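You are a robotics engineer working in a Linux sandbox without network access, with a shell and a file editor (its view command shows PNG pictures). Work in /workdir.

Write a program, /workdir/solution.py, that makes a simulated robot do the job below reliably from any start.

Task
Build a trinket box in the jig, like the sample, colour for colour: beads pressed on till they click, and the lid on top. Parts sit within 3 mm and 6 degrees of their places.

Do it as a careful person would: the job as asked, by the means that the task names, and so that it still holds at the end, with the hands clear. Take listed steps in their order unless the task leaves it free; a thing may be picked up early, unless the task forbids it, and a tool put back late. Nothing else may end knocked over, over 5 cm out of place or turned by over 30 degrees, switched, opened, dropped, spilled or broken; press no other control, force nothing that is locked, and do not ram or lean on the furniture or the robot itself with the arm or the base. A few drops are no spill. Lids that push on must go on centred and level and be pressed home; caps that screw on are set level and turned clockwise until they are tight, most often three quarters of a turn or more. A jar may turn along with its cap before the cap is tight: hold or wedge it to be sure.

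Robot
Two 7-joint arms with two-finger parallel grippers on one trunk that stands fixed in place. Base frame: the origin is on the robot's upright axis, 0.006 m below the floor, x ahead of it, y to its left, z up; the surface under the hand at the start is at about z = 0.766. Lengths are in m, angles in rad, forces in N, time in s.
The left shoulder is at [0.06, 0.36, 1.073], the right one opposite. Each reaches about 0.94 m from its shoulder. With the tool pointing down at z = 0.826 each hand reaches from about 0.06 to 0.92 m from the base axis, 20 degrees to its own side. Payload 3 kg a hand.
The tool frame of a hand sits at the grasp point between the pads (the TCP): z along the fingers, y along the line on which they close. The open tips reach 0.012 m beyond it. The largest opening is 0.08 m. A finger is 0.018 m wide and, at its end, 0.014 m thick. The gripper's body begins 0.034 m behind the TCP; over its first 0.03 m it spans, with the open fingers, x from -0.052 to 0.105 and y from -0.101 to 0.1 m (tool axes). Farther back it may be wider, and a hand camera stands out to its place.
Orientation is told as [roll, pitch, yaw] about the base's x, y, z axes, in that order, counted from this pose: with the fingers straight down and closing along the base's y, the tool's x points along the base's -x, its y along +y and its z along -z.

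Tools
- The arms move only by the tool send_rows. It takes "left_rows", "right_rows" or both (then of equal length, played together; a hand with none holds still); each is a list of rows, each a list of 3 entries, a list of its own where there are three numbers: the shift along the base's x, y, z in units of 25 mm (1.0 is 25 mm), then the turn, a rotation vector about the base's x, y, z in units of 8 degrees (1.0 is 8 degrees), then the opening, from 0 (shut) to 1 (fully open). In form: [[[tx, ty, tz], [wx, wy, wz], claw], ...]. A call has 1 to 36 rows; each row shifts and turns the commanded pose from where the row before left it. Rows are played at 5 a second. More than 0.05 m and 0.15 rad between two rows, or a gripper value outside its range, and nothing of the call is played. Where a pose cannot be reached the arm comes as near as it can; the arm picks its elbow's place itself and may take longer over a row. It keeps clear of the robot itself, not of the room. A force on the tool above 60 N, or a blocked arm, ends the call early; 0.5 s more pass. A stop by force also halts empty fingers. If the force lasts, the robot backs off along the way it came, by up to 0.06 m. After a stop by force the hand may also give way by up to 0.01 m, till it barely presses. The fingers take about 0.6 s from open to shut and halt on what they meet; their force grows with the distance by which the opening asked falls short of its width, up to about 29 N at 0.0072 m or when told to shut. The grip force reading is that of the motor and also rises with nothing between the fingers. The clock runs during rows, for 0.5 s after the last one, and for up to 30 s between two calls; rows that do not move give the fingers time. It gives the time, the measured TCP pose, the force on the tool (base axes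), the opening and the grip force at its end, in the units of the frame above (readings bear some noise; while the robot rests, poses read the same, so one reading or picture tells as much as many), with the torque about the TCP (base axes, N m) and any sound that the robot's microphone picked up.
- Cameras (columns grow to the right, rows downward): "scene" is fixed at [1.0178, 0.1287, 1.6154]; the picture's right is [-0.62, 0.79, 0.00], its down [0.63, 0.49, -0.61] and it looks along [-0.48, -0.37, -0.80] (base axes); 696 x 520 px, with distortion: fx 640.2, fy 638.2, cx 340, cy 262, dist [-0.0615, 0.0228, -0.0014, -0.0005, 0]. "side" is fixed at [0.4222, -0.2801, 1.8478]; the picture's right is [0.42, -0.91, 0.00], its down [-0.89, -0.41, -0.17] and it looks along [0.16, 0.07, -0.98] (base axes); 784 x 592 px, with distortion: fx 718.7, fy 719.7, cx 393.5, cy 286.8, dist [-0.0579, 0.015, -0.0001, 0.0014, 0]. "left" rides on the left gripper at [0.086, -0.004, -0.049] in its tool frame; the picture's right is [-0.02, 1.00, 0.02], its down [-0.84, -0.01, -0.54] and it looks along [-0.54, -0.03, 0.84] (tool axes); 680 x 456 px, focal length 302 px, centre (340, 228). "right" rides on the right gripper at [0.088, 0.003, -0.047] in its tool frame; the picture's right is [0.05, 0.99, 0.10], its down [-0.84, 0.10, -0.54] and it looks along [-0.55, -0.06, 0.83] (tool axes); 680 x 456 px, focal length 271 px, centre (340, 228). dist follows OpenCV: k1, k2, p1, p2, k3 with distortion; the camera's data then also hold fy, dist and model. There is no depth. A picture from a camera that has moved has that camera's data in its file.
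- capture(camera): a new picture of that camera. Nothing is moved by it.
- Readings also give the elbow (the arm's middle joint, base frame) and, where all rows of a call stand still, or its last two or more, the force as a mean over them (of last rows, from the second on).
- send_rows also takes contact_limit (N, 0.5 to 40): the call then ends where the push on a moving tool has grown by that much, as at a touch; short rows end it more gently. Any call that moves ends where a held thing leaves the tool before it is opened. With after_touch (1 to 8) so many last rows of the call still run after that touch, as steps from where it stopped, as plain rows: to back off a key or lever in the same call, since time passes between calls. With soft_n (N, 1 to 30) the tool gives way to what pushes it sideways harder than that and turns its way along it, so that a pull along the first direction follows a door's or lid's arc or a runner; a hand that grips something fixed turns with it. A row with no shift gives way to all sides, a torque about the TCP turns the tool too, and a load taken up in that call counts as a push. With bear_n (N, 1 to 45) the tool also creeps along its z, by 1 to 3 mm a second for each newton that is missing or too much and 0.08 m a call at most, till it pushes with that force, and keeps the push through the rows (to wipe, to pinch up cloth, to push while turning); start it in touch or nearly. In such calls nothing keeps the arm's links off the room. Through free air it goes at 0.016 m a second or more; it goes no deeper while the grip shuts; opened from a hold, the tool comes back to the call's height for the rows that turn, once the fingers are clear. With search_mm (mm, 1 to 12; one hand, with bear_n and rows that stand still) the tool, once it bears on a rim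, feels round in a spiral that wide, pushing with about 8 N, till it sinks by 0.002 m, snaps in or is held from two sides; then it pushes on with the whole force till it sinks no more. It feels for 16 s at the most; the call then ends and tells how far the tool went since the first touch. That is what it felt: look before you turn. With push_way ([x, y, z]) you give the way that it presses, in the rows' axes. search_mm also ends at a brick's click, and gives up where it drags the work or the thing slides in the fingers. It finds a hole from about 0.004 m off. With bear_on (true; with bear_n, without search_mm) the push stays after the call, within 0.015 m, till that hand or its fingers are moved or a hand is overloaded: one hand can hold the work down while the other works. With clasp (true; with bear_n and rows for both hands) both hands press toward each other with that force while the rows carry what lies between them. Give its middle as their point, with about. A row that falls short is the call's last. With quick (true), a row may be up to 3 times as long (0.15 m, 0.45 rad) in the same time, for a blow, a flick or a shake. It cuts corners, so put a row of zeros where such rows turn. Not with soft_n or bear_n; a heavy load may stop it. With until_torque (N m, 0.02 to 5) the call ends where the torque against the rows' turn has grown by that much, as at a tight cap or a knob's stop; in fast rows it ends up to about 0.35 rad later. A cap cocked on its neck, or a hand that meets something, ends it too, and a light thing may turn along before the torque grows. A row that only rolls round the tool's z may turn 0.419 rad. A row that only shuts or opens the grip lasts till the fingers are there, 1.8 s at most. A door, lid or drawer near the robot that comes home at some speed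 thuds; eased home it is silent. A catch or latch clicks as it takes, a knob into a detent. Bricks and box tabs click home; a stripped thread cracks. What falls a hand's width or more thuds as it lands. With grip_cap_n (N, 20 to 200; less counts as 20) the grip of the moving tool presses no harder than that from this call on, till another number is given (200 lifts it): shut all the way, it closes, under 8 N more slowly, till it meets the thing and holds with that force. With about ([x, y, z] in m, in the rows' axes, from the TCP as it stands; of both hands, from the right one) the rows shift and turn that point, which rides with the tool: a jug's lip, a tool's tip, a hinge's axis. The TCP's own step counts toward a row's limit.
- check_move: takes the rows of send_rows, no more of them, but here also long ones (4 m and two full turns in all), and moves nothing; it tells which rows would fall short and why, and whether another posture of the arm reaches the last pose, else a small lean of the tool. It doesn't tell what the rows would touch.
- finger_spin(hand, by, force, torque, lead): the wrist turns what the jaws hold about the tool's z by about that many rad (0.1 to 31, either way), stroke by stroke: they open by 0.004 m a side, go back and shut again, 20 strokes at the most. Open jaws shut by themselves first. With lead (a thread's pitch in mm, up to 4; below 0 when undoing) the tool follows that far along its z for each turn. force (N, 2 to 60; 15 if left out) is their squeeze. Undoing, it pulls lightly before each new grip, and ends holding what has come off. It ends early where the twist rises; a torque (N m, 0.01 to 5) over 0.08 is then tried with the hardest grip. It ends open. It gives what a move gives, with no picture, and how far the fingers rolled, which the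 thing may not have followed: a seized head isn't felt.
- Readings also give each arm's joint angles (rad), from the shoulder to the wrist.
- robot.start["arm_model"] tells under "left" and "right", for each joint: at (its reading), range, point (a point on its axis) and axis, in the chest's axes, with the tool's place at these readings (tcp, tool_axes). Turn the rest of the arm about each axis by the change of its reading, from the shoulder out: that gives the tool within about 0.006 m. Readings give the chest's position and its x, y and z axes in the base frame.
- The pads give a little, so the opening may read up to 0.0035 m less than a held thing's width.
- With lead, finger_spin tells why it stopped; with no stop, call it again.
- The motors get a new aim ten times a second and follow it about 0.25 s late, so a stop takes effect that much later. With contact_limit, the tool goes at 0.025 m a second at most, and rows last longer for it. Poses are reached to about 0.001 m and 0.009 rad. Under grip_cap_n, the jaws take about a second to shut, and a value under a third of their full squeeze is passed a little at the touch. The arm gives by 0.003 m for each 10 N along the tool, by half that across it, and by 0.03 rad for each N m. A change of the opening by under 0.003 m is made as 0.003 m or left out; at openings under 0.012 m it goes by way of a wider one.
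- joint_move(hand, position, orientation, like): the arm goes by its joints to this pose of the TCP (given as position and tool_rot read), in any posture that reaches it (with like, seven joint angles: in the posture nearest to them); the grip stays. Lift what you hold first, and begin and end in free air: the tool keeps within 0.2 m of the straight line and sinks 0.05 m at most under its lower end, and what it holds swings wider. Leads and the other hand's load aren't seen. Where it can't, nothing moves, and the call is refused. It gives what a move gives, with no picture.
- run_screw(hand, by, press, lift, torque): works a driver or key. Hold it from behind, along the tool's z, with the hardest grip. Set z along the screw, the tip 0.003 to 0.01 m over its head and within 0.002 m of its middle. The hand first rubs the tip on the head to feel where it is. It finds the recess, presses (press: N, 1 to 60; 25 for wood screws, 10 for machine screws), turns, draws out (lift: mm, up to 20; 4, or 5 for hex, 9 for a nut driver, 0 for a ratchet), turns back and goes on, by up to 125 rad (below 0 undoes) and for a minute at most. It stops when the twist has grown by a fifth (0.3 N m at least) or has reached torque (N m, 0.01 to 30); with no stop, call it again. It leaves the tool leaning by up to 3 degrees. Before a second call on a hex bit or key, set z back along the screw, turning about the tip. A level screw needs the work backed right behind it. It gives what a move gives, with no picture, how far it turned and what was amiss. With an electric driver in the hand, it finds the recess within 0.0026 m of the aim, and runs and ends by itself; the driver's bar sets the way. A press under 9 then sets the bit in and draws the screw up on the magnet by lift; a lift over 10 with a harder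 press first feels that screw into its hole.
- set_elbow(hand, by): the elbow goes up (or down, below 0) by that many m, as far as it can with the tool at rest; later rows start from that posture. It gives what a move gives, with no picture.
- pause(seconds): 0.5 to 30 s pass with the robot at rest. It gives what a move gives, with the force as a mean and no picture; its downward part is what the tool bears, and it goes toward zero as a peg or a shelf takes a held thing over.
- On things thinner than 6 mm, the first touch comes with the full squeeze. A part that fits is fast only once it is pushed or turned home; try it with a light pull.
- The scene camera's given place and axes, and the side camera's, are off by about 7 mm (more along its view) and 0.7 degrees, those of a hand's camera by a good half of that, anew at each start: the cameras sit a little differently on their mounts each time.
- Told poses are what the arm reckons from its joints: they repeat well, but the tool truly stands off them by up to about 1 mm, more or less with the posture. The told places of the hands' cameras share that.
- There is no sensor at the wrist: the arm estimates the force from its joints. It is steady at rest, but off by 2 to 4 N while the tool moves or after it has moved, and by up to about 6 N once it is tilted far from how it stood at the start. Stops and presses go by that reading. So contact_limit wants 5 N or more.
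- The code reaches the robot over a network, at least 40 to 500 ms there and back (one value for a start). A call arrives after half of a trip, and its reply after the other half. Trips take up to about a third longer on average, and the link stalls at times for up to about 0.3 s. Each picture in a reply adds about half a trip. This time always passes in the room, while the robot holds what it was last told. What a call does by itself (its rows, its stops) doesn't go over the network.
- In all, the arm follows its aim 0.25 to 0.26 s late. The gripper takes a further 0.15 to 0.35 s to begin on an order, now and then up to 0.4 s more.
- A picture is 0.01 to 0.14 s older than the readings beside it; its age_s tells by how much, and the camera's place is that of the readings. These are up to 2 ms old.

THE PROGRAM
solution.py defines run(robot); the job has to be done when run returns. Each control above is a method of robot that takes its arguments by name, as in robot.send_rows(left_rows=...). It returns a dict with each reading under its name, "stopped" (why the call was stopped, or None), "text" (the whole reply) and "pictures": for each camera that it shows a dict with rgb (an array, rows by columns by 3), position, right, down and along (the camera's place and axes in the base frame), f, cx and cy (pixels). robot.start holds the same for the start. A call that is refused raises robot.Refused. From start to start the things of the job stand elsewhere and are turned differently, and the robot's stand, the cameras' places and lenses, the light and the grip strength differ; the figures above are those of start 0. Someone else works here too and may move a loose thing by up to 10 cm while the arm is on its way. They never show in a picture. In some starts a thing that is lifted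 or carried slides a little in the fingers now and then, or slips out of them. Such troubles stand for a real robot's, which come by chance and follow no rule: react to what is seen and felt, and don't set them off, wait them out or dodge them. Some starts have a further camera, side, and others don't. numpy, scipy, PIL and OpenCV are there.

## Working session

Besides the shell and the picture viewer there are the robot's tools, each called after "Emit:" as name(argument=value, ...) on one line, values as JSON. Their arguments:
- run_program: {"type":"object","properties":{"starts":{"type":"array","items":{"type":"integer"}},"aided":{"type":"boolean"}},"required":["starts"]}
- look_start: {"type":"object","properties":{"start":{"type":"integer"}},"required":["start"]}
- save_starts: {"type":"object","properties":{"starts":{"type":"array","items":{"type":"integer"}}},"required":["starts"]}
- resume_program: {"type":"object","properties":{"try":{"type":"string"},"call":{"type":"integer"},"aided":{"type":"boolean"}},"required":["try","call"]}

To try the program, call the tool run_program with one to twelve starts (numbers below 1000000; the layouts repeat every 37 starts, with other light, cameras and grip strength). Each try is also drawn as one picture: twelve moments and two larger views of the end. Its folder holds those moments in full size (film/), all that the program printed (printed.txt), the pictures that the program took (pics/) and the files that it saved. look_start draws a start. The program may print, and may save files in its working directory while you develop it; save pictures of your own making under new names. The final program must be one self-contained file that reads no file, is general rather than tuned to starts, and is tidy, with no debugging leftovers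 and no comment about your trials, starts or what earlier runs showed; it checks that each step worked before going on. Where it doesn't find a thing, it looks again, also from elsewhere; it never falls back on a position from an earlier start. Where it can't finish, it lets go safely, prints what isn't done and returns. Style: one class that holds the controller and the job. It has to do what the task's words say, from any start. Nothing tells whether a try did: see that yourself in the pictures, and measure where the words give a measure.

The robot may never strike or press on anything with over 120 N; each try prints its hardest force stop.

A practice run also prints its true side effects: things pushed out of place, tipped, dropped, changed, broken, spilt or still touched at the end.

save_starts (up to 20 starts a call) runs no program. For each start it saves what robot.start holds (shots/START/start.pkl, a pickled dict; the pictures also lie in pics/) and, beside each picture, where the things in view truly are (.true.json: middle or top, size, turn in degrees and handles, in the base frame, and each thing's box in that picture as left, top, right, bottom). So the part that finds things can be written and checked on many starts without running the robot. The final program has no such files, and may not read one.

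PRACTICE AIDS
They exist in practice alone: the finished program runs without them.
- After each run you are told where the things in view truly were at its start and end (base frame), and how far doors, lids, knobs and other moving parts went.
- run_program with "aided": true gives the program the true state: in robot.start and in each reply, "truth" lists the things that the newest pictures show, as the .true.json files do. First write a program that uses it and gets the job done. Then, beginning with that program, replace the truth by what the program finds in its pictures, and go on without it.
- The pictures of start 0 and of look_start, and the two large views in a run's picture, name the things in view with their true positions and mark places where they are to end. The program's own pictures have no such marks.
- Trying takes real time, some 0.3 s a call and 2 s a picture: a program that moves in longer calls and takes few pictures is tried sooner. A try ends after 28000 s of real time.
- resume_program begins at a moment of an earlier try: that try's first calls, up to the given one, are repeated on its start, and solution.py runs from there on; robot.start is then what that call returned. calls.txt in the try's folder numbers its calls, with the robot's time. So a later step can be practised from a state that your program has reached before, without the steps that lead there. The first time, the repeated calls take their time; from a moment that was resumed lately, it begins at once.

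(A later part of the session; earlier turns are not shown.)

View /workdir/tmp/m.png

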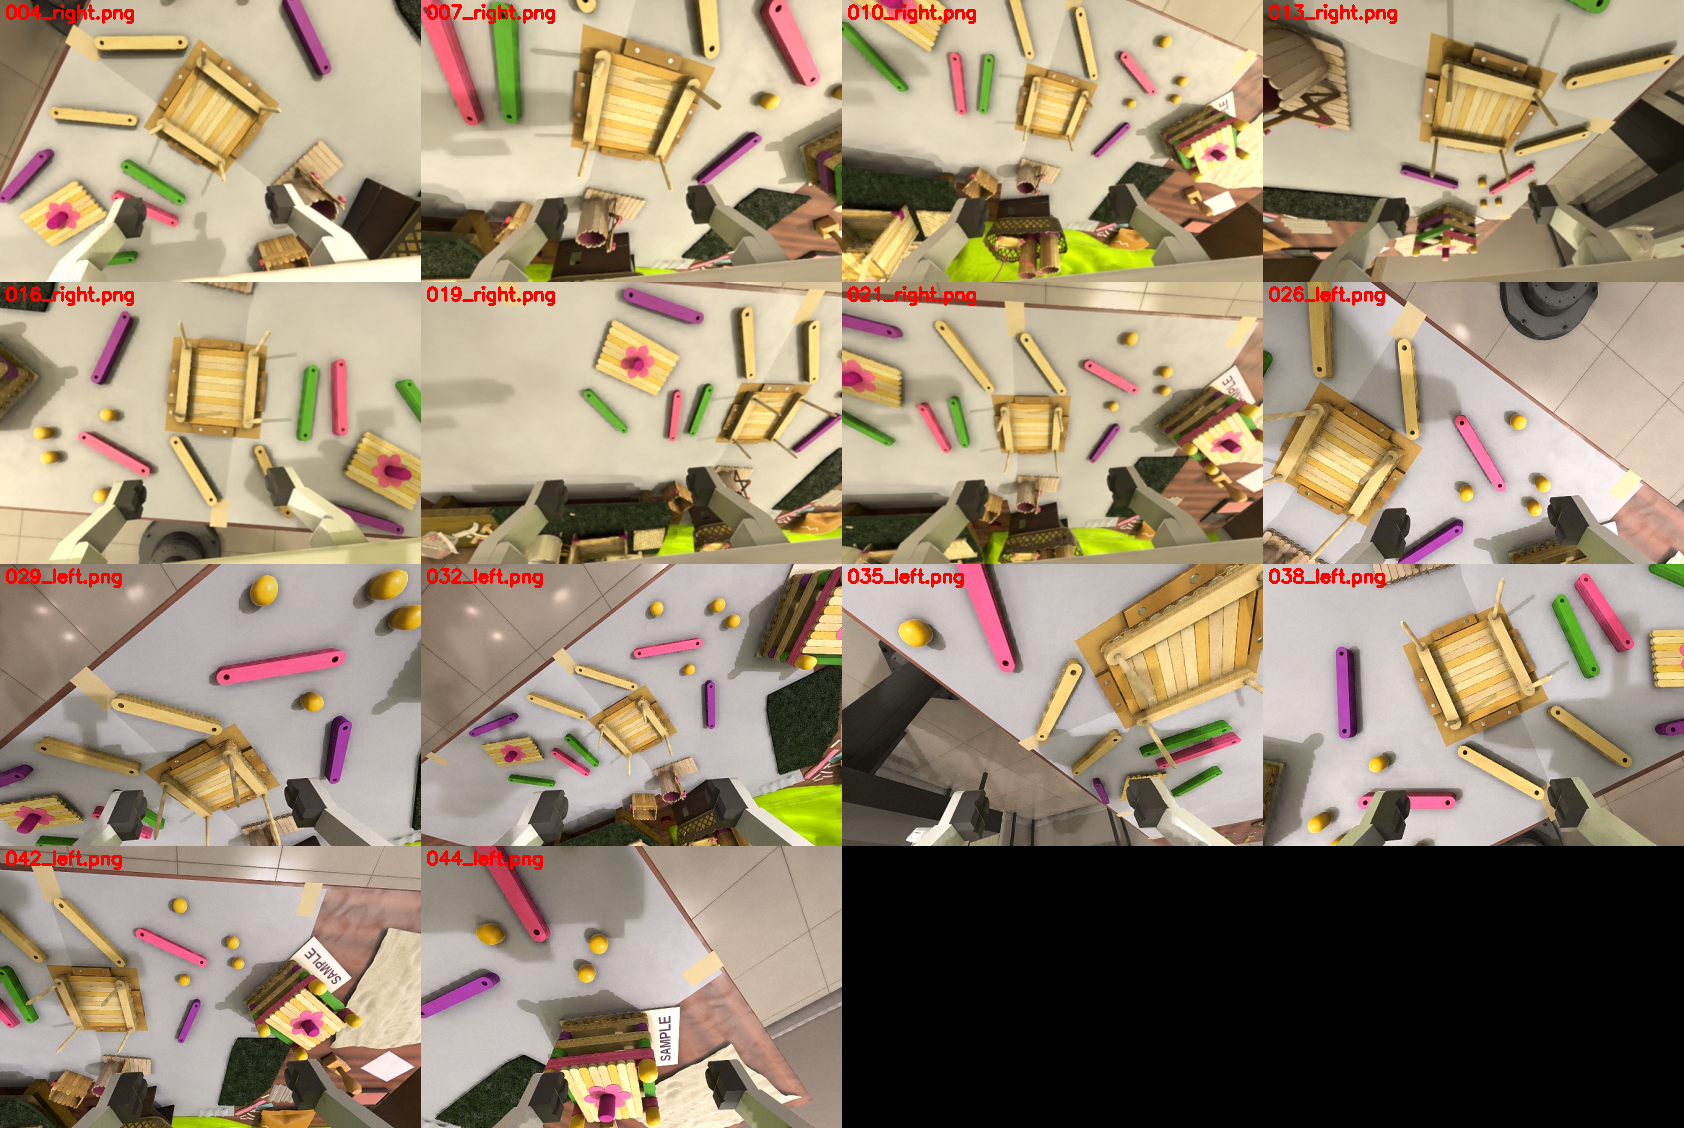

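```bash
cd /workdir && cat build.sh && cat src/a_head.py src/b_geom.py src/c_shapes.py
```

```text
#!/bin/bash
cd /workdir; cat src/[a-z]_*.py > solution.py; for f in "$@"; do cat $f >> solution.py; done; python3 -c "import solution"
"""Build the trinket box in the jig: bars on the dowels in the sample's order, beads, lid.

Things are found by colour and measured by fitting their edges in the hand cameras' pictures.
The hand cameras are first calibrated on the jig, which also gives the table's height and the
size of the kit. Lengths are in metres, except in the kit's drawings, which are in millimetres.
"""
from itertools import permutations, product
from types import SimpleNamespace as Record

import cv2
import numpy as np
from numpy.linalg import inv, norm
from scipy.ndimage import gaussian_filter1d
from scipy.spatial.transform import Rotation

MM = 0.001
DEG = np.pi / 180

# The robot.
SIDE = {'right': -1, 'left': 1}
ARM_LENGTH = 0.7185         # shoulder to wrist, nearly stretched
WRIST_OFFSET = 0.088        # wrist to the tool's axis
TOOL_LENGTH = 0.207         # wrist to TCP along that axis
TWIST_RANGE = (-3.55, 1.98)  # of the last joint, less a margin
FULL_GAP = 0.08
ROW_SHIFT, ROW_TURN, MAX_ROWS = 0.025, 8 * DEG, 36

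# The room.
ROUGH_TABLE = 0.766
WORK_AREA = ((0.36, 1.0), (-0.8, 0.56))
TRAVEL_HEIGHT = 0.135       # of the TCP over the table: clears the dowels and the sample

# The kit, in millimetres at its nominal size.
COLOURS = ('purple', 'plain', 'green', 'pink')
BAR_LENGTH, BAR_WIDTH, BAR_HEIGHT = 114, 14.3, 12
HOLE = 48                   # holes from a bar's middle, dowels from the floor's centre lines
FLOOR_TOP, SILL_TOP, WALL_TOP, DOWEL_TOP = 6, 18, 66, 76.3
BOARD = 72                  # half the side of the jig's board
BEAD_RADIUS, BEAD_HEIGHT = 8.7, 17
LID_WIDTH, LID_CLEAT, LID_TOP, KNOB_RADIUS, KNOB_TOP = 74, 3, 9.1, 8.6, 30
CARD = 2                    # thickness of what the sample stands on


# ---------------------------------------------------------------- poses

def pose(at=(0, 0, 0), yaw=0.0, pitch=0.0, roll=0.0):
    """A 4 x 4 pose: rolled about x, pitched about y, turned about z, then shifted."""
    (ca, cb, cc), (sa, sb, sc) = np.cos([yaw, pitch, roll]), np.sin([yaw, pitch, roll])
    return np.array([[ca * cb, ca * sb * sc - sa * cc, ca * sb * cc + sa * sc, at[0]],
                     [sa * cb, sa * sb * sc + ca * cc, sa * sb * cc - ca * sc, at[1]],
                     [-sb, cb * sc, cb * cc, at[2]],
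                     [0, 0, 0, 1.0]])


def nudge(step):
    """The pose for a step [x, y, z, roll, pitch, yaw]."""
    return pose(step[:3], step[5], step[4], step[3])


def shifted(frame, by):
    moved = frame.copy()
    moved[:3, 3] += by
    return moved


def raised(frame, by):
    return shifted(frame, (0, 0, by))


def apply(frame, points):
    return np.asarray(points) @ frame[:3, :3].T + frame[:3, 3]


def yaw_of(frame):
    return np.arctan2(-frame[0, 1], frame[1, 1])


def tilt_of(frame):
    return np.arccos(np.clip(frame[2, 2], -1, 1))


def turn_between(a, b):
    return Rotation.from_matrix(b[:3, :3] @ a[:3, :3].T).as_rotvec()


def apart(a, b):
    """Distance of two poses along the table."""
    return norm(a[:2, 3] - b[:2, 3])


def wrapped(angle, period=2 * np.pi):
    return (angle + period / 2) % period - period / 2


def block(x, y, z, frame=np.eye(4)):
    """A box given by its spans in a frame, as (pose of its middle, half sizes)."""
    spans = np.array([x, y, z], float)
    return frame @ pose(spans.mean(1)), np.ptp(spans, axis=1) / 2


def corners(box, margin=0.0):
    return apply(box[0], (box[1] + margin) * np.array(list(product((-1, 1), repeat=3))))


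# ---------------------------------------------------------------- drawings
# A drawing has edges that a camera can see, and solids (boxes) that hide edges and block the hand.
# An edge is a 'line' through its points, or the outline ('hull') of the convex body they span.

def ring(radius, z, stretch=0.0):
    """A closed level circle; with stretch, its two halves are drawn apart along x."""
    angle = (np.arange(25) + 0.5) * 15 * DEG
    return np.c_[radius * np.cos(angle) + stretch * np.sign(np.cos(angle)),
                 radius * np.sin(angle), np.full(25, z)]


def turned(profile):
    return 'hull', np.vstack([ring(radius, z) for radius, z in profile])


def rectangle(x, y, z):
    return 'line', np.array([[x[i], y[j], z] for i, j in ((0, 0), (1, 0), (1, 1), (0, 1), (0, 0))], float)


def assembled(pieces):
    """One drawing from (drawing, pose) pairs."""
    return Record(edges=[(kind, apply(at, points)) for piece, at in pieces for kind, points in piece.edges],
                  solids=[(at @ middle, half) for piece, at in pieces for middle, half in piece.solids])


def bar_drawing(drilled=True):
    top = ring(BAR_WIDTH / 2, BAR_HEIGHT, (BAR_LENGTH - BAR_WIDTH) / 2)
    edges = [('line', top)]
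    if drilled:
        edges += [('hull', np.vstack([top, top * (1, 1, 0)]))]
        edges += [('line', ring(2.55, BAR_HEIGHT) + (x, 0, 0)) for x in (-HOLE, HOLE)] * 3
    return Record(edges=edges, solids=[block((-55.5, 55.5), (-7.1, 7.1), (0, BAR_HEIGHT))])


def bead_drawing():
    profile = [(6.1, 0), (7.7, 2.2), (8.3, 5), (8.6, 8.5), (8.6, 12), (7.7, 14.6), (5, 16.6), (1, 17.6)]
    return Record(edges=[turned(profile)], solids=[block((-7, 7), (-7, 7), (0, 15))])


def lid_drawing():
    half = LID_WIDTH / 2
    edges = [('line', np.array([[-52, y, LID_TOP], [52, y, LID_TOP]])) for y in (-half, half)]
    tip = np.roll(ring(4.7, LID_TOP, 52.2)[:24], 5, axis=0)[:10]
    edges += [('line', tip * (end, 1, 1) + (0, (stick - 3.5) * 9.14, 0)) for stick in range(8) for end in (-1, 1)]
    edges += [turned([(8.3, LID_TOP), (8.8, 26), (7.3, KNOB_TOP)])]
    return Record(edges=edges, solids=[block((-56, 56), (-half, half), (0, LID_TOP)),
                                       block((-6, 6), (-6, 6), (0, KNOB_TOP - 1))])


def floor_drawing():
    """The stick floor with its two sills, which run along x, and its four dowels."""
    seams = [('line', np.array([[x, -40, FLOOR_TOP], [x, 40, FLOOR_TOP]])) for x in (np.arange(10) - 4.5) * 10.22]
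    sticks = Record(edges=seams, solids=[block((-56, 56), (-56, 56), (0, FLOOR_TOP))])
    dowel = Record(edges=[turned([(2.3, SILL_TOP), (2.3, 72), (0.85, DOWEL_TOP)])],
                   solids=[block((-1.5, 1.5), (-1.5, 1.5), (0, 72)), block((-0.5, 0.5), (-0.5, 0.5), (72, 76))])
    return assembled([(sticks, pose())]
                     + [(bar_drawing(drilled=False), pose((0, y, FLOOR_TOP))) for y in (-HOLE, HOLE)]
                     + [(dowel, pose((x, y, 0))) for x, y in product((-HOLE, HOLE), repeat=2)])


def jig_drawing():
    board = Record(edges=[rectangle((-BOARD, BOARD), (-BOARD, BOARD), 0.4)], solids=[])
    x, y = (58.3, BOARD), (-30.2, 30.2)
    fence = Record(edges=[rectangle(x, y, FLOOR_TOP)], solids=[block(x, y, (0, FLOOR_TOP))])
    return assembled([(board, pose())] + [(fence, pose(yaw=side * np.pi / 2)) for side in range(4)])


DRAWINGS = {'bar': bar_drawing(), 'bead': bead_drawing(), 'lid': lid_drawing(),
            'floor': floor_drawing(), 'jig': jig_drawing()}


def bar_seat(layer, side):
    """Where a bar belongs on the floor; the lowest layer lies across the sills."""
    return pose(yaw=(layer + 1) % 2 * np.pi / 2) @ pose((0, side * HOLE, SILL_TOP + layer * BAR_HEIGHT))


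BEAD_SEATS = [pose((x, y, WALL_TOP)) for x, y in product((HOLE, -HOLE), repeat=2)]
LID_SEAT = pose((0, 0, WALL_TOP - LID_CLEAT), np.pi / 2)


def finger_blocks(gap):
    """The fingers in the tool's frame: pad, elbow and root of each."""
    steps = ((0.009, 0, 0.014, -0.006, 0.012), (0.01, 0.009, 0.02, -0.014, -0.006), (0.011, 0.012, 0.026, -0.034, -0.014))
    return [block((-half, half), (side * (gap / 2 + inner), side * (gap / 2 + outer)), (back, front))
            for side in (-1, 1) for half, inner, outer, back, front in steps]


HAND_BLOCKS = [block((-0.019, 0.019), (-0.102, 0.102), (-0.06, -0.034)),     # gripper body
               block((-0.028, 0.028), (-0.104, 0.104), (-0.11, -0.055)),
               block((-0.053, -0.02), (-0.018, 0.018), (-0.082, -0.043)),    # box on its back
               block((0.07, 0.117), (-0.022, 0.022), (-0.085, -0.046)),      # camera
               block((0.02, 0.08), (-0.01, 0.01), (-0.1, -0.066)),           # its bracket
               block((-0.09, 0.09), (-0.09, 0.09), (-0.25, -0.115)),         # wrist
               block((-0.045, 0.045), (-0.045, 0.045), (-0.12, -0.1))]
```

```bash
cd /workdir && cat src/d_vision.py
```

```text
# ---------------------------------------------------------------- pictures

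def view_of(picture):
    """A picture with its camera's pose and lens."""
    frame = pose(picture['position'])
    frame[:3, :3] = Rotation.from_matrix(np.c_[picture['right'], picture['down'], picture['along']]).as_matrix()
    rgb = np.asarray(picture['rgb'], np.float32)
    return Record(rgb=rgb, frame=frame, focal=np.array([picture['f'], picture.get('fy', picture['f'])]),
                  centre=np.array([picture['cx'], picture['cy']]), bulge=picture.get('dist', (0, 0))[:2],
                  clear=np.ones(rgb.shape[:2], np.float32), in_front=[])


def pixels(view, in_camera):
    flat = in_camera[..., :2] / np.maximum(in_camera[..., 2:], 0.005)
    square = np.minimum((flat ** 2).sum(-1, keepdims=True), 1)
    return flat * (1 + view.bulge[0] * square + view.bulge[1] * square ** 2) * view.focal + view.centre


def project(view, points):
    return pixels(view, apply(inv(view.frame), points))


def read(image, at):
    """An image's values at a 2-d array of pixel positions; zero outside of it."""
    return cv2.remap(image, at.astype(np.float32), None, cv2.INTER_LINEAR)


def read_at(view, image, points):
    return read(image, project(view, points)[None])[0]


def blanked(view, boxes, margin):
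    """The part of a picture that is clear of the hand and of these boxes."""
    mask = view.clear.copy()
    for box in boxes:
        cv2.fillConvexPoly(mask, cv2.convexHull(project(view, corners(box, margin)).round().astype(np.int32)), 0)
    return mask


def level_grid(area, z, step):
    x, y = np.meshgrid(np.arange(*area[0], step), np.arange(*area[1], step), indexing='ij')
    return np.dstack([x, y, np.full_like(x, z)])


def around(frame, distance):
    return [(middle - distance, middle + distance) for middle in frame[:2, 3]]


def tints(rgb):
    """Redness and yellowness, which hardly depend on brightness."""
    red, green, blue = np.moveaxis(np.log(rgb + 0.06), -1, 0)
    return red - green, (red + green) / 2 - blue


def paper_colour(view, area, z):
    """The commonest pale colour in an area: that of the paper on the table."""
    at = project(view, level_grid(area, z, 4 * MM))
    seen = read(view.rgb, at)[read(view.clear, at) > 0.99]
    if len(seen) < 200:
        seen = view.rgb[::4, ::4].reshape(-1, 3)
    seen = seen[seen.sum(1) >= np.percentile(seen.sum(1), 35)]
    red, yellow = tints(seen / 200)
    count, reds, yellows = np.histogram2d(red, yellow, 60, [(-0.45, 0.45)] * 2)
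    i, j = np.unravel_index(cv2.GaussianBlur(count, (0, 0), 1.5).argmax(), count.shape)
    off = np.hypot(red - reds[i:i + 2].mean(), yellow - yellows[j:j + 2].mean())
    return np.median(seen[off <= max(0.04, off.min())], axis=0)


def sort_colours(view, paper):
    """Balance a picture on the paper's colour and mark the kit's colours in it."""
    view.balanced = view.rgb / paper.astype(np.float32)
    smooth = cv2.GaussianBlur(view.balanced, (0, 0), 0.8)
    red, yellow = tints(smooth)
    hue, depth = np.arctan2(yellow, red) / DEG, np.hypot(red, yellow)
    ranges = {'purple': (-60, -11, 0.3), 'pink': (-11, 38, 0.3), 'green': (112, 175, 0.35),
              'plain': (52, 106, 0.19), 'bead': (68, 102, 0.68), 'flower': (-60, 38, 0.25)}
    view.colours = {name: ((hue > low) & (hue <= high) & (depth > least)).astype(np.float32)
                    for name, (low, high, least) in ranges.items()}
    view.colours['paper'] = ((depth < 0.22) & (smooth.mean(2) > 0.3)).astype(np.float32)


# ---------------------------------------------------------------- finding by colour

def patch(length, width, at=(0, 0)):
    """Points that fill a rectangle."""
    x, y = np.meshgrid(np.arange(0.5, length) - length / 2, np.arange(0.5, width) - width / 2)
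    return np.c_[x.ravel(), y.ravel()] + at


def disc(outer, inner=0, at=(0, 0)):
    points = patch(2 * outer, 2 * outer)
    return points[(norm(points, axis=1) < outer) & (norm(points, axis=1) >= inner)] + at


def both_sides(points):
    return np.vstack([points, -points])


def bar_pattern(colour):
    """A pattern lists (colour, points, weight): where a thing seen from above has a colour, and where not."""
    return [(colour, patch(108, 10), 1), (colour, both_sides(patch(100, 5, (0, 14))), -0.45),
            (colour, both_sides(patch(8, 12, (63, 0))), -0.25)]


BEAD_PATTERN = [('bead', disc(7), 1), ('bead', disc(17, 12), -1)]
LID_PATTERN = [('flower', disc(21), 0.5), ('plain', both_sides(patch(26, 70, (42, 0))), 0.5),
               ('plain', both_sides(patch(110, 8, (0, 44))), -0.2), ('plain', both_sides(patch(8, 70, (64, 0))), -0.2)]
SAMPLE_PATTERN = [('flower', disc(21), 0.35), ('plain', both_sides(patch(26, 70, (42, 0))), 0.2),
                  ('bead', np.vstack([disc(6, at=seat[:2, 3]) for seat in BEAD_SEATS]), 0.45),
                  ('bead', both_sides(patch(60, 10, (0, HOLE))), -0.3)]
JIG_PATTERN = [('plain', patch(140, 140), 0.5), ('flower', disc(25), -1),
               ('plain', both_sides(np.vstack([patch(140, 10, (0, 66)), patch(10, 140, (66, 0))])), 0.5),
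               ('plain', both_sides(np.vstack([patch(160, 10, (0, 79)), patch(10, 160, (79, 0))])), -1)]


def match(view, pattern, area, z, scale, yaws, mask=None, step=2 * MM):
    """How well a pattern fits at each place of a level area: the places, scores and best turns."""
    grid = level_grid(area, z, step)
    at = project(view, grid)
    mask = view.clear if mask is None else mask
    maps = {colour: read(view.colours[colour] * mask, at) for colour, _, _ in pattern}
    half = int(max(norm(points, axis=1).max() for _, points, _ in pattern) * scale / step) + 2
    scores = []
    for yaw in yaws:
        kernels = {colour: np.zeros((2 * half + 1,) * 2, np.float32) for colour in maps}
        for colour, points, weight in pattern:
            cells = np.round(points @ pose(yaw=yaw)[:2, :2].T * scale / step).astype(int) + half
            np.add.at(kernels[colour], tuple(cells.T), weight / len(points))
        scores.append(sum(cv2.filter2D(maps[colour], -1, kernels[colour], borderType=cv2.BORDER_CONSTANT)
                          for colour in maps))
    return grid, np.max(scores, 0), np.asarray(yaws)[np.argmax(scores, 0)]


def peaks(matched, least, spacing, most):
    """The best matches as (score, pose); none lies within another's spacing (along it, across it)."""
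    grid, score, yaw = matched
    found = []
    while len(found) < most and score.max() > least:
        best = np.unravel_index(score.argmax(), score.shape)
        found.append((float(score[best]), pose(grid[best], yaw[best])))
        score = np.where((abs(apply(inv(found[-1][1]), grid)[..., :2]) < spacing).all(-1), 0, score)
    return found


# ---------------------------------------------------------------- measuring by edges

def hidden_by(boxes, points, eye, slack):
    """Which points have one of the boxes between them and the eye, farther off than slack."""
    hidden = np.zeros(len(points), bool)
    for middle, half in boxes:
        into = inv(middle)
        start = apply(into, points)
        way = apply(into, eye) - start
        way = way / norm(way, axis=1, keepdims=True) + 1e-12
        a, b = (-half - start) / way, (half - start) / way
        hidden |= np.maximum(np.minimum(a, b).max(1), slack) < np.maximum(a, b).min(1)
    return hidden


def visible_edges(view, drawing, to_camera, spacing):
    """Points along the edges that the camera sees, and the edges' directions in the picture."""
    points, ahead = [], []
    for kind, line in drawing.edges:
        if kind == 'hull':
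            hull = cv2.convexHull(pixels(view, apply(to_camera, line)).astype(np.float32), returnPoints=False)
            line = line[np.append(hull, hull[0])]
        run = np.r_[0, np.cumsum(norm(np.diff(line, axis=0), axis=1))]
        stops = np.arange(spacing / 2, run[-1] - 0.05, spacing)
        for out, at in ((points, stops), (ahead, stops + 0.05)):
            out.append(np.column_stack([np.interp(at, run, column) for column in line.T]))
    points, ahead = np.vstack(points), np.vstack(ahead)
    in_camera = apply(to_camera, points)
    at = pixels(view, in_camera)
    keep = ((at > 4) & (at < np.array(view.clear.shape[::-1]) - 5)).all(1)
    keep &= ~hidden_by(view.in_front, in_camera, np.zeros(3), 0)
    if len(drawing.solids) > 1:
        keep &= ~hidden_by(drawing.solids, points, inv(to_camera)[:3, 3], 0.8)
    along = pixels(view, apply(to_camera, ahead[keep])) - at[keep]
    return points[keep], along / (norm(along, axis=1, keepdims=True) + 1e-12)


def edge_profiles(shots, x, spread, offsets, spacing):
    """For each edge point: how it moves across its edge with the unknowns, and the contrast along that way."""
    slopes, contrasts = [np.zeros((0, len(x)))], [np.zeros((0, len(offsets)))]
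    for view, drawing, place in shots:
        points, along = visible_edges(view, drawing, place(x), spacing)
        if not len(points):
            continue
        at = pixels(view, apply(place(x), points))
        across = along[:, ::-1] * (-1, 1)
        slopes.append(np.column_stack([((pixels(view, apply(place(x + step), points)) - at) * across).sum(1) * 100
                                       for step in np.diag(spread) / 100]))
        line = at[:, None] + across[:, None] * offsets[:, None]
        line = np.clip(line, 1, np.array(view.clear.shape[::-1]) - 2)
        colour = sum(read(view.balanced, line + side * along[:, None]) for side in (-1, 0, 1)) / 3
        change = gaussian_filter1d(colour, 1.3, axis=1, order=1) / (offsets[1] - offsets[0])
        contrasts.append(norm(change - 0.5 * change.mean(2, keepdims=True), axis=2))
    return np.vstack(slopes), np.vstack(contrasts)


def edginess(contrast):
    return contrast ** 2 / (contrast ** 2 + 0.025 ** 2)


def search_step(slope, contrast, offsets):
    """The step, in spreads, that lays the most points on edges: a random search that narrows down."""
    chance = np.random.default_rng(0)
    some = chance.permutation(len(slope))[:500]
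    slope, strength = slope[some], np.sqrt(np.minimum(contrast[some], 0.15))
    tries = chance.normal(size=(1500, slope.shape[1]))
    for _ in range(5):
        shift = (tries @ slope.T - offsets[0]) / (offsets[1] - offsets[0])
        blurred = gaussian_filter1d(strength, max(1.0, 0.2 * np.median(shift.std(0))), axis=1)
        score = blurred[np.arange(len(slope)), np.clip(shift.round().astype(int), 0, len(offsets) - 1)].mean(1)
        best = tries[np.argsort(-score * (1 - 0.002 * (tries ** 2).sum(1)))[:30]]
        tries = np.repeat(best, 20, axis=0) + chance.normal(size=(600, 30)) @ (best - best.mean(0)) * 0.08
    return best[:5].mean(0)


def fit(shots, spread, search=10, spacing=1.5):
    """Find the unknowns that lay drawings on the edges in pictures.

    A shot is (view, drawing, place), where place(unknowns) takes the drawing into the camera's frame.
    The unknowns are expected near zero, within their spread. Edges are first sought `search` pixels wide.
    Gives the unknowns and the share of the drawings' edges that was found.
    """
    spread = np.asarray(spread, float)
    x = np.zeros(len(spread))
    if search:
        offsets = np.arange(-search, search + 0.1, 0.5)
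        slope, contrast = edge_profiles(shots, x, spread, offsets, spacing)
        if len(slope) < 12:
            return x, 0.0
        x = search_step(slope, contrast, offsets) * spread
    offsets = np.arange(-5, 5.1, 0.5)
    for reach in (3, 2, 1.5, 1.5):
        slope, contrast = edge_profiles(shots, x, spread, offsets, spacing)
        if len(slope) < 12:
            return x, 0.0
        before, here, after = contrast[:, :-2], contrast[:, 1:-1], contrast[:, 2:]
        merit = here * (here >= before) * (here > after) * np.exp(-(offsets[1:-1] / reach) ** 2)
        pick = np.arange(len(slope)), merit.argmax(1)
        bend = np.minimum(before[pick] - 2 * here[pick] + after[pick], -1e-9)
        found = offsets[1:-1][pick[1]] + 0.25 * np.clip((before[pick] - after[pick]) / bend, -1, 1)
        step = np.zeros(len(x))
        for _ in range(6):
            weight = 0.5 * edginess(here[pick]) / (1 + ((slope @ step - found) * 2 / reach) ** 2) ** 2
            step = np.linalg.solve(slope.T @ (slope * weight[:, None]) + np.eye(len(x)),
                                   slope.T @ (weight * found) - x / spread)
        x = x + step * spread
    return x, float(np.mean(edginess(here[pick]) * (abs(slope @ step - found) < 1)))
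```

```bash
cd /workdir && cat src/e_arm.py src/f_ctrl.py src/dev.py
```

```text
# ---------------------------------------------------------------- what an arm can do

def tool_pose(at, yaw, lean=0.0, roll=0.0):
    """The tool pointing down, its camera behind it as seen along yaw; lean raises the camera."""
    return pose(at, yaw, 0, roll) @ pose(pitch=np.pi + lean)


def shoulder(hand):
    return np.array([0.06, 0.36 * SIDE[hand], 1.073])


def bearing(hand, point):
    way = point - shoulder(hand)
    return np.arctan2(way[1], way[0])


def posture(hand, tool):
    """How far the arm is from being stretched, and the angle of its last joint."""
    x, y, z = apply(inv(tool), shoulder(hand)) + (0, 0, TOOL_LENGTH)
    middle = np.mean(TWIST_RANGE)
    return (ARM_LENGTH - np.hypot(np.hypot(x, y) - WRIST_OFFSET, z),
            middle + wrapped(SIDE[hand] * np.arctan2(y, x) - middle))


def strain(hand, tool):
    """A cost that grows near the arm's limits and is infinite beyond them."""
    slack, twist = posture(hand, tool)
    spare = min(twist - TWIST_RANGE[0], TWIST_RANGE[1] - twist)
    if slack < 0 or spare < 0:
        return np.inf
    return 3 * max(0, 1 - slack / 0.012) ** 2 + 2 * max(0, 1 - spare / 0.3) ** 2


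def within_reach(hand, tool):
    """This pose, drawn level toward the shoulder as far as needed."""
    inward = -pose(yaw=bearing(hand, tool[:3, 3]))[:3, 0]
    for _ in range(6):
        tool = shifted(tool, inward * max(0, 0.004 - posture(hand, tool)[0]))
    return tool


def swing_and_turn(hand, tool):
    """The tool's tilt, as a rotation vector, and its yaw, counted the way that the wrist can go."""
    axis = np.cross((0, 0, -1), tool[:3, 2])
    swing = axis / (norm(axis) + 1e-12) * np.arctan2(norm(axis), -tool[2, 2])
    yaw = yaw_of(Rotation.from_rotvec(-swing).as_matrix() @ tool[:3, :3])
    middle = bearing(hand, tool[:3, 3]) + SIDE[hand] * np.mean(TWIST_RANGE)
    return swing, middle + wrapped(yaw - middle)


def glide(hand, start, end, stride):
    """Poses, one a row, that lead from start to end and ease in and out."""
    (swing_a, yaw_a), (swing_b, yaw_b) = swing_and_turn(hand, start), swing_and_turn(hand, end)
    way = end[:3, 3] - start[:3, 3]
    rows = max(norm(way) / stride, np.hypot(norm(swing_b - swing_a), yaw_b - yaw_a) / 0.125)
    steps = np.r_[0.5, np.ones(max(0, int(np.ceil(rows - 1.25)))), 0.5, 0.25]
    poses = []
    for share in np.cumsum(steps) / steps.sum():
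        tool = tool_pose(start[:3, 3] + share * way, yaw_a + share * (yaw_b - yaw_a))
        tool[:3, :3] = Rotation.from_rotvec(swing_a + share * (swing_b - swing_a)).as_matrix() @ tool[:3, :3]
        poses.append(tool)
    return poses


def filled(boxes, step=5 * MM):
    """Points on the sides and tops of boxes."""
    points = []
    for middle, half in boxes:
        grid = np.stack(np.meshgrid(*[np.linspace(-1, 1, int(2 * size / step) + 2) for size in half]), -1)
        points.append(apply(middle, grid[(abs(grid[..., :2]).max(-1) == 1) | (grid[..., 2] == 1)] * half))
    return np.vstack(points)


def clearance(boxes, frame, points):
    """The least distance from points to boxes that lie along the axes of a frame."""
    local = apply(inv(frame), points)
    return min(np.sqrt((np.maximum(abs(local - middle[:3, 3]) - half, 0) ** 2).sum(1).min(initial=1.0))
               for middle, half in boxes)


# ---------------------------------------------------------------- the controller and the job

class BoxBuilder:
    def __init__(self, robot):
        self.robot = robot
        self.state = robot.start
        self.claw = {hand: 1.0 for hand in SIDE}
        self.held = {hand: None for hand in SIDE}
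        self.told_mount = {hand: inv(self.tool(hand)) @ view_of(robot.start['pictures'][hand]).frame for hand in SIDE}
        self.mount = dict(self.told_mount)
        self.paper = {}
        self.table = ROUGH_TABLE
        self.scale = 0.97 * MM      # metres to a millimetre of the drawings
        self.jig = None
        self.floor = None
        self.sample = None
        self.loose = []
        self.built = []

    # ------------------------------------------------------------ moving

    def tool(self, hand):
        roll, pitch, yaw = self.state[hand + '_tool_rot']
        return pose(self.state[hand + '_position'], yaw, pitch, roll) @ pose(pitch=np.pi)

    def gap(self, hand):
        return self.state[hand + '_finger_gap']

    def follow(self, hand, poses, rest=0, **options):
        """Send the tool through poses, one a row, and let it rest for some rows. True if nothing stopped it."""
        poses = [self.tool(hand)] + poses
        poses += poses[-1:] * rest
        rows = [[((b[:3, 3] - a[:3, 3]) / ROW_SHIFT).tolist(), (turn_between(a, b) / ROW_TURN).tolist(), self.claw[hand]]
                for a, b in zip(poses, poses[1:])]
        for first in range(0, len(rows), MAX_ROWS):
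            self.state = self.robot.send_rows(**{hand + '_rows': rows[first:first + MAX_ROWS]}, **options)
            if self.state['stopped']:
                return False
        return True

    def move(self, hand, to, stride=0.03, rest=0, **options):
        return self.follow(hand, glide(hand, self.tool(hand), to, stride), rest, **options)

    def travel(self, hand, to, rest=1):
        """Go up, across above everything, and down to a pose."""
        here, height = self.tool(hand), self.table + TRAVEL_HEIGHT
        over_here = within_reach(hand, raised(here, max(0, height - here[2, 3])))
        over_there = within_reach(hand, raised(to, max(0, height - to[2, 3])))
        path = glide(hand, here, over_here, 0.03) if height - here[2, 3] > 3 * MM else []
        path += [within_reach(hand, tool) for tool in glide(hand, over_here, over_there, 0.038)]
        if norm(over_there - to) > 0:
            path += glide(hand, over_there, to, 0.03)
        if not self.follow(hand, path, rest):
            raise RuntimeError(f'the {hand} arm was stopped on its way: {self.state["stopped"]}')

    def park(self, hand):
        home = tool_pose((0.38, 0.42 * SIDE[hand], self.table + 0.27), 0)
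        if apart(self.tool(hand), home) > 0.02:
            self.travel(hand, home, rest=0)

    # ------------------------------------------------------------ looking

    def sized(self, frame):
        """What takes a drawing's millimetres to a thing at this pose."""
        return frame @ np.diag([self.scale] * 3 + [1])

    def developed(self, camera, picture):
        """A picture with its camera's calibrated pose, what the hand hides of it, and its colours."""
        view = view_of(picture)
        if camera in SIDE:
            view.tool = view.frame @ inv(self.told_mount[camera])
            view.frame = view.tool @ self.mount[camera]
            blocks = finger_blocks(self.gap(camera)) + HAND_BLOCKS[:1]
            view.in_front = [(inv(self.mount[camera]) @ middle, half + MM) for middle, half in blocks]
            view.clear = blanked(view, [(view.tool @ middle, half) for middle, half in blocks], 2 * MM)
        paper = self.paper.get(camera)
        sort_colours(view, paper_colour(view, WORK_AREA, self.table) if paper is None else paper)
        return view

    def look(self, camera):
        return self.developed(camera, self.robot.capture(camera=camera)['pictures'][camera])

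    def look_at(self, hand, point, tool, height=TRAVEL_HEIGHT):
        """With the tool turned as given, take a picture that has a point well clear of the fingers."""
        tool = raised(tool, self.table + height - tool[2, 3])
        camera = tool @ self.mount[hand]
        ray = camera[:3, :3] @ (0, -0.2, 1)
        hit = camera[:3, 3] + ray * (point[2] - camera[2, 3]) / ray[2]
        self.travel(hand, within_reach(hand, shifted(tool, point - hit)), rest=2)
        return self.look(hand)

    # ------------------------------------------------------------ the jig and the cameras

    def jig_candidates(self, views):
        """Places that look like the jig in these pictures, the likeliest first."""
        votes = 0
        for view in views:
            grid, score, _ = match(view, JIG_PATTERN, WORK_AREA, self.table, self.scale,
                                   np.arange(-45, 45, 10) * DEG, step=5 * MM)
            votes = votes + cv2.dilate(np.maximum(score, 0), np.ones((7, 7))) ** 3
        votes = cv2.GaussianBlur(votes, (0, 0), 2)
        return [at for _, at in peaks((grid, votes, votes * 0), 0.03, (0.1, 0.1), 3)]

    def jig_in(self, view, near):
        """The floor's pose by one picture, and the share of its edges that bear it out."""
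        guesses = []
        for z in self.table + np.arange(-0.032, 0.025, 0.006):
            guesses += peaks(match(view, JIG_PATTERN, around(near, 0.15), z, self.scale, np.arange(-45, 45, 3) * DEG),
                             0.3, (0.1, 0.1), 1)
        results = [(None, 0.0)]
        drawing = assembled([(DRAWINGS['floor'], pose()), (DRAWINGS['jig'], pose())])
        for (_, guess), turn in product(sorted(guesses, key=lambda found: -found[0])[:3], (0, np.pi / 2)):
            def at(x):
                return guess @ pose(x[:3], turn + x[3])
            x, share = fit([(view, drawing, lambda x: inv(view.frame) @ self.sized(at(x)))],
                           [2 * MM, 2 * MM, 4 * MM, 1.5 * DEG], spacing=3)
            results.append((at(x), share))
        return max(results, key=lambda result: result[1])


import pickle as _pickle, time as _time
class _Recorder:
    def __init__(s, robot):
        s._r = robot; s.start = robot.start; s.Refused = robot.Refused; s._log = [('start', {}, s._slim(robot.start))]
    def _slim(s, o):
        o = dict(o); o['pictures'] = {c: {k: v for k, v in p.items() if k != 'rgb'} for c, p in o.get('pictures', {}).items()}; return o
    def __getattr__(s, name):
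        def call(**kw):
            o = getattr(s._r, name)(**kw); s._log.append((name, kw, s._slim(o))); return o
        return call
_plain_run = run
def run(robot):
    global _rec
    _rec = _Recorder(robot); t = _time.time(); c = _time.process_time()
    try: _plain_run(_rec)
    finally:
        _pickle.dump(_rec._log, open('log.pkl', 'wb')); open('dbg.txt', 'w').write('\n'.join(_dbg) + '\n'); print('real', round(_time.time() - t), 'cpu', round(_time.process_time() - c))
_dbg = []; _rec = None
def dbg(*a):
    s = ' '.join(str(np.round(v, 4).tolist()) if isinstance(v, (float, np.ndarray, np.floating)) else str(v) for v in a)
    if _rec is None: print(s)
    else: _dbg.append(f'[{len(_rec._log) - 1}] ' + s)
```

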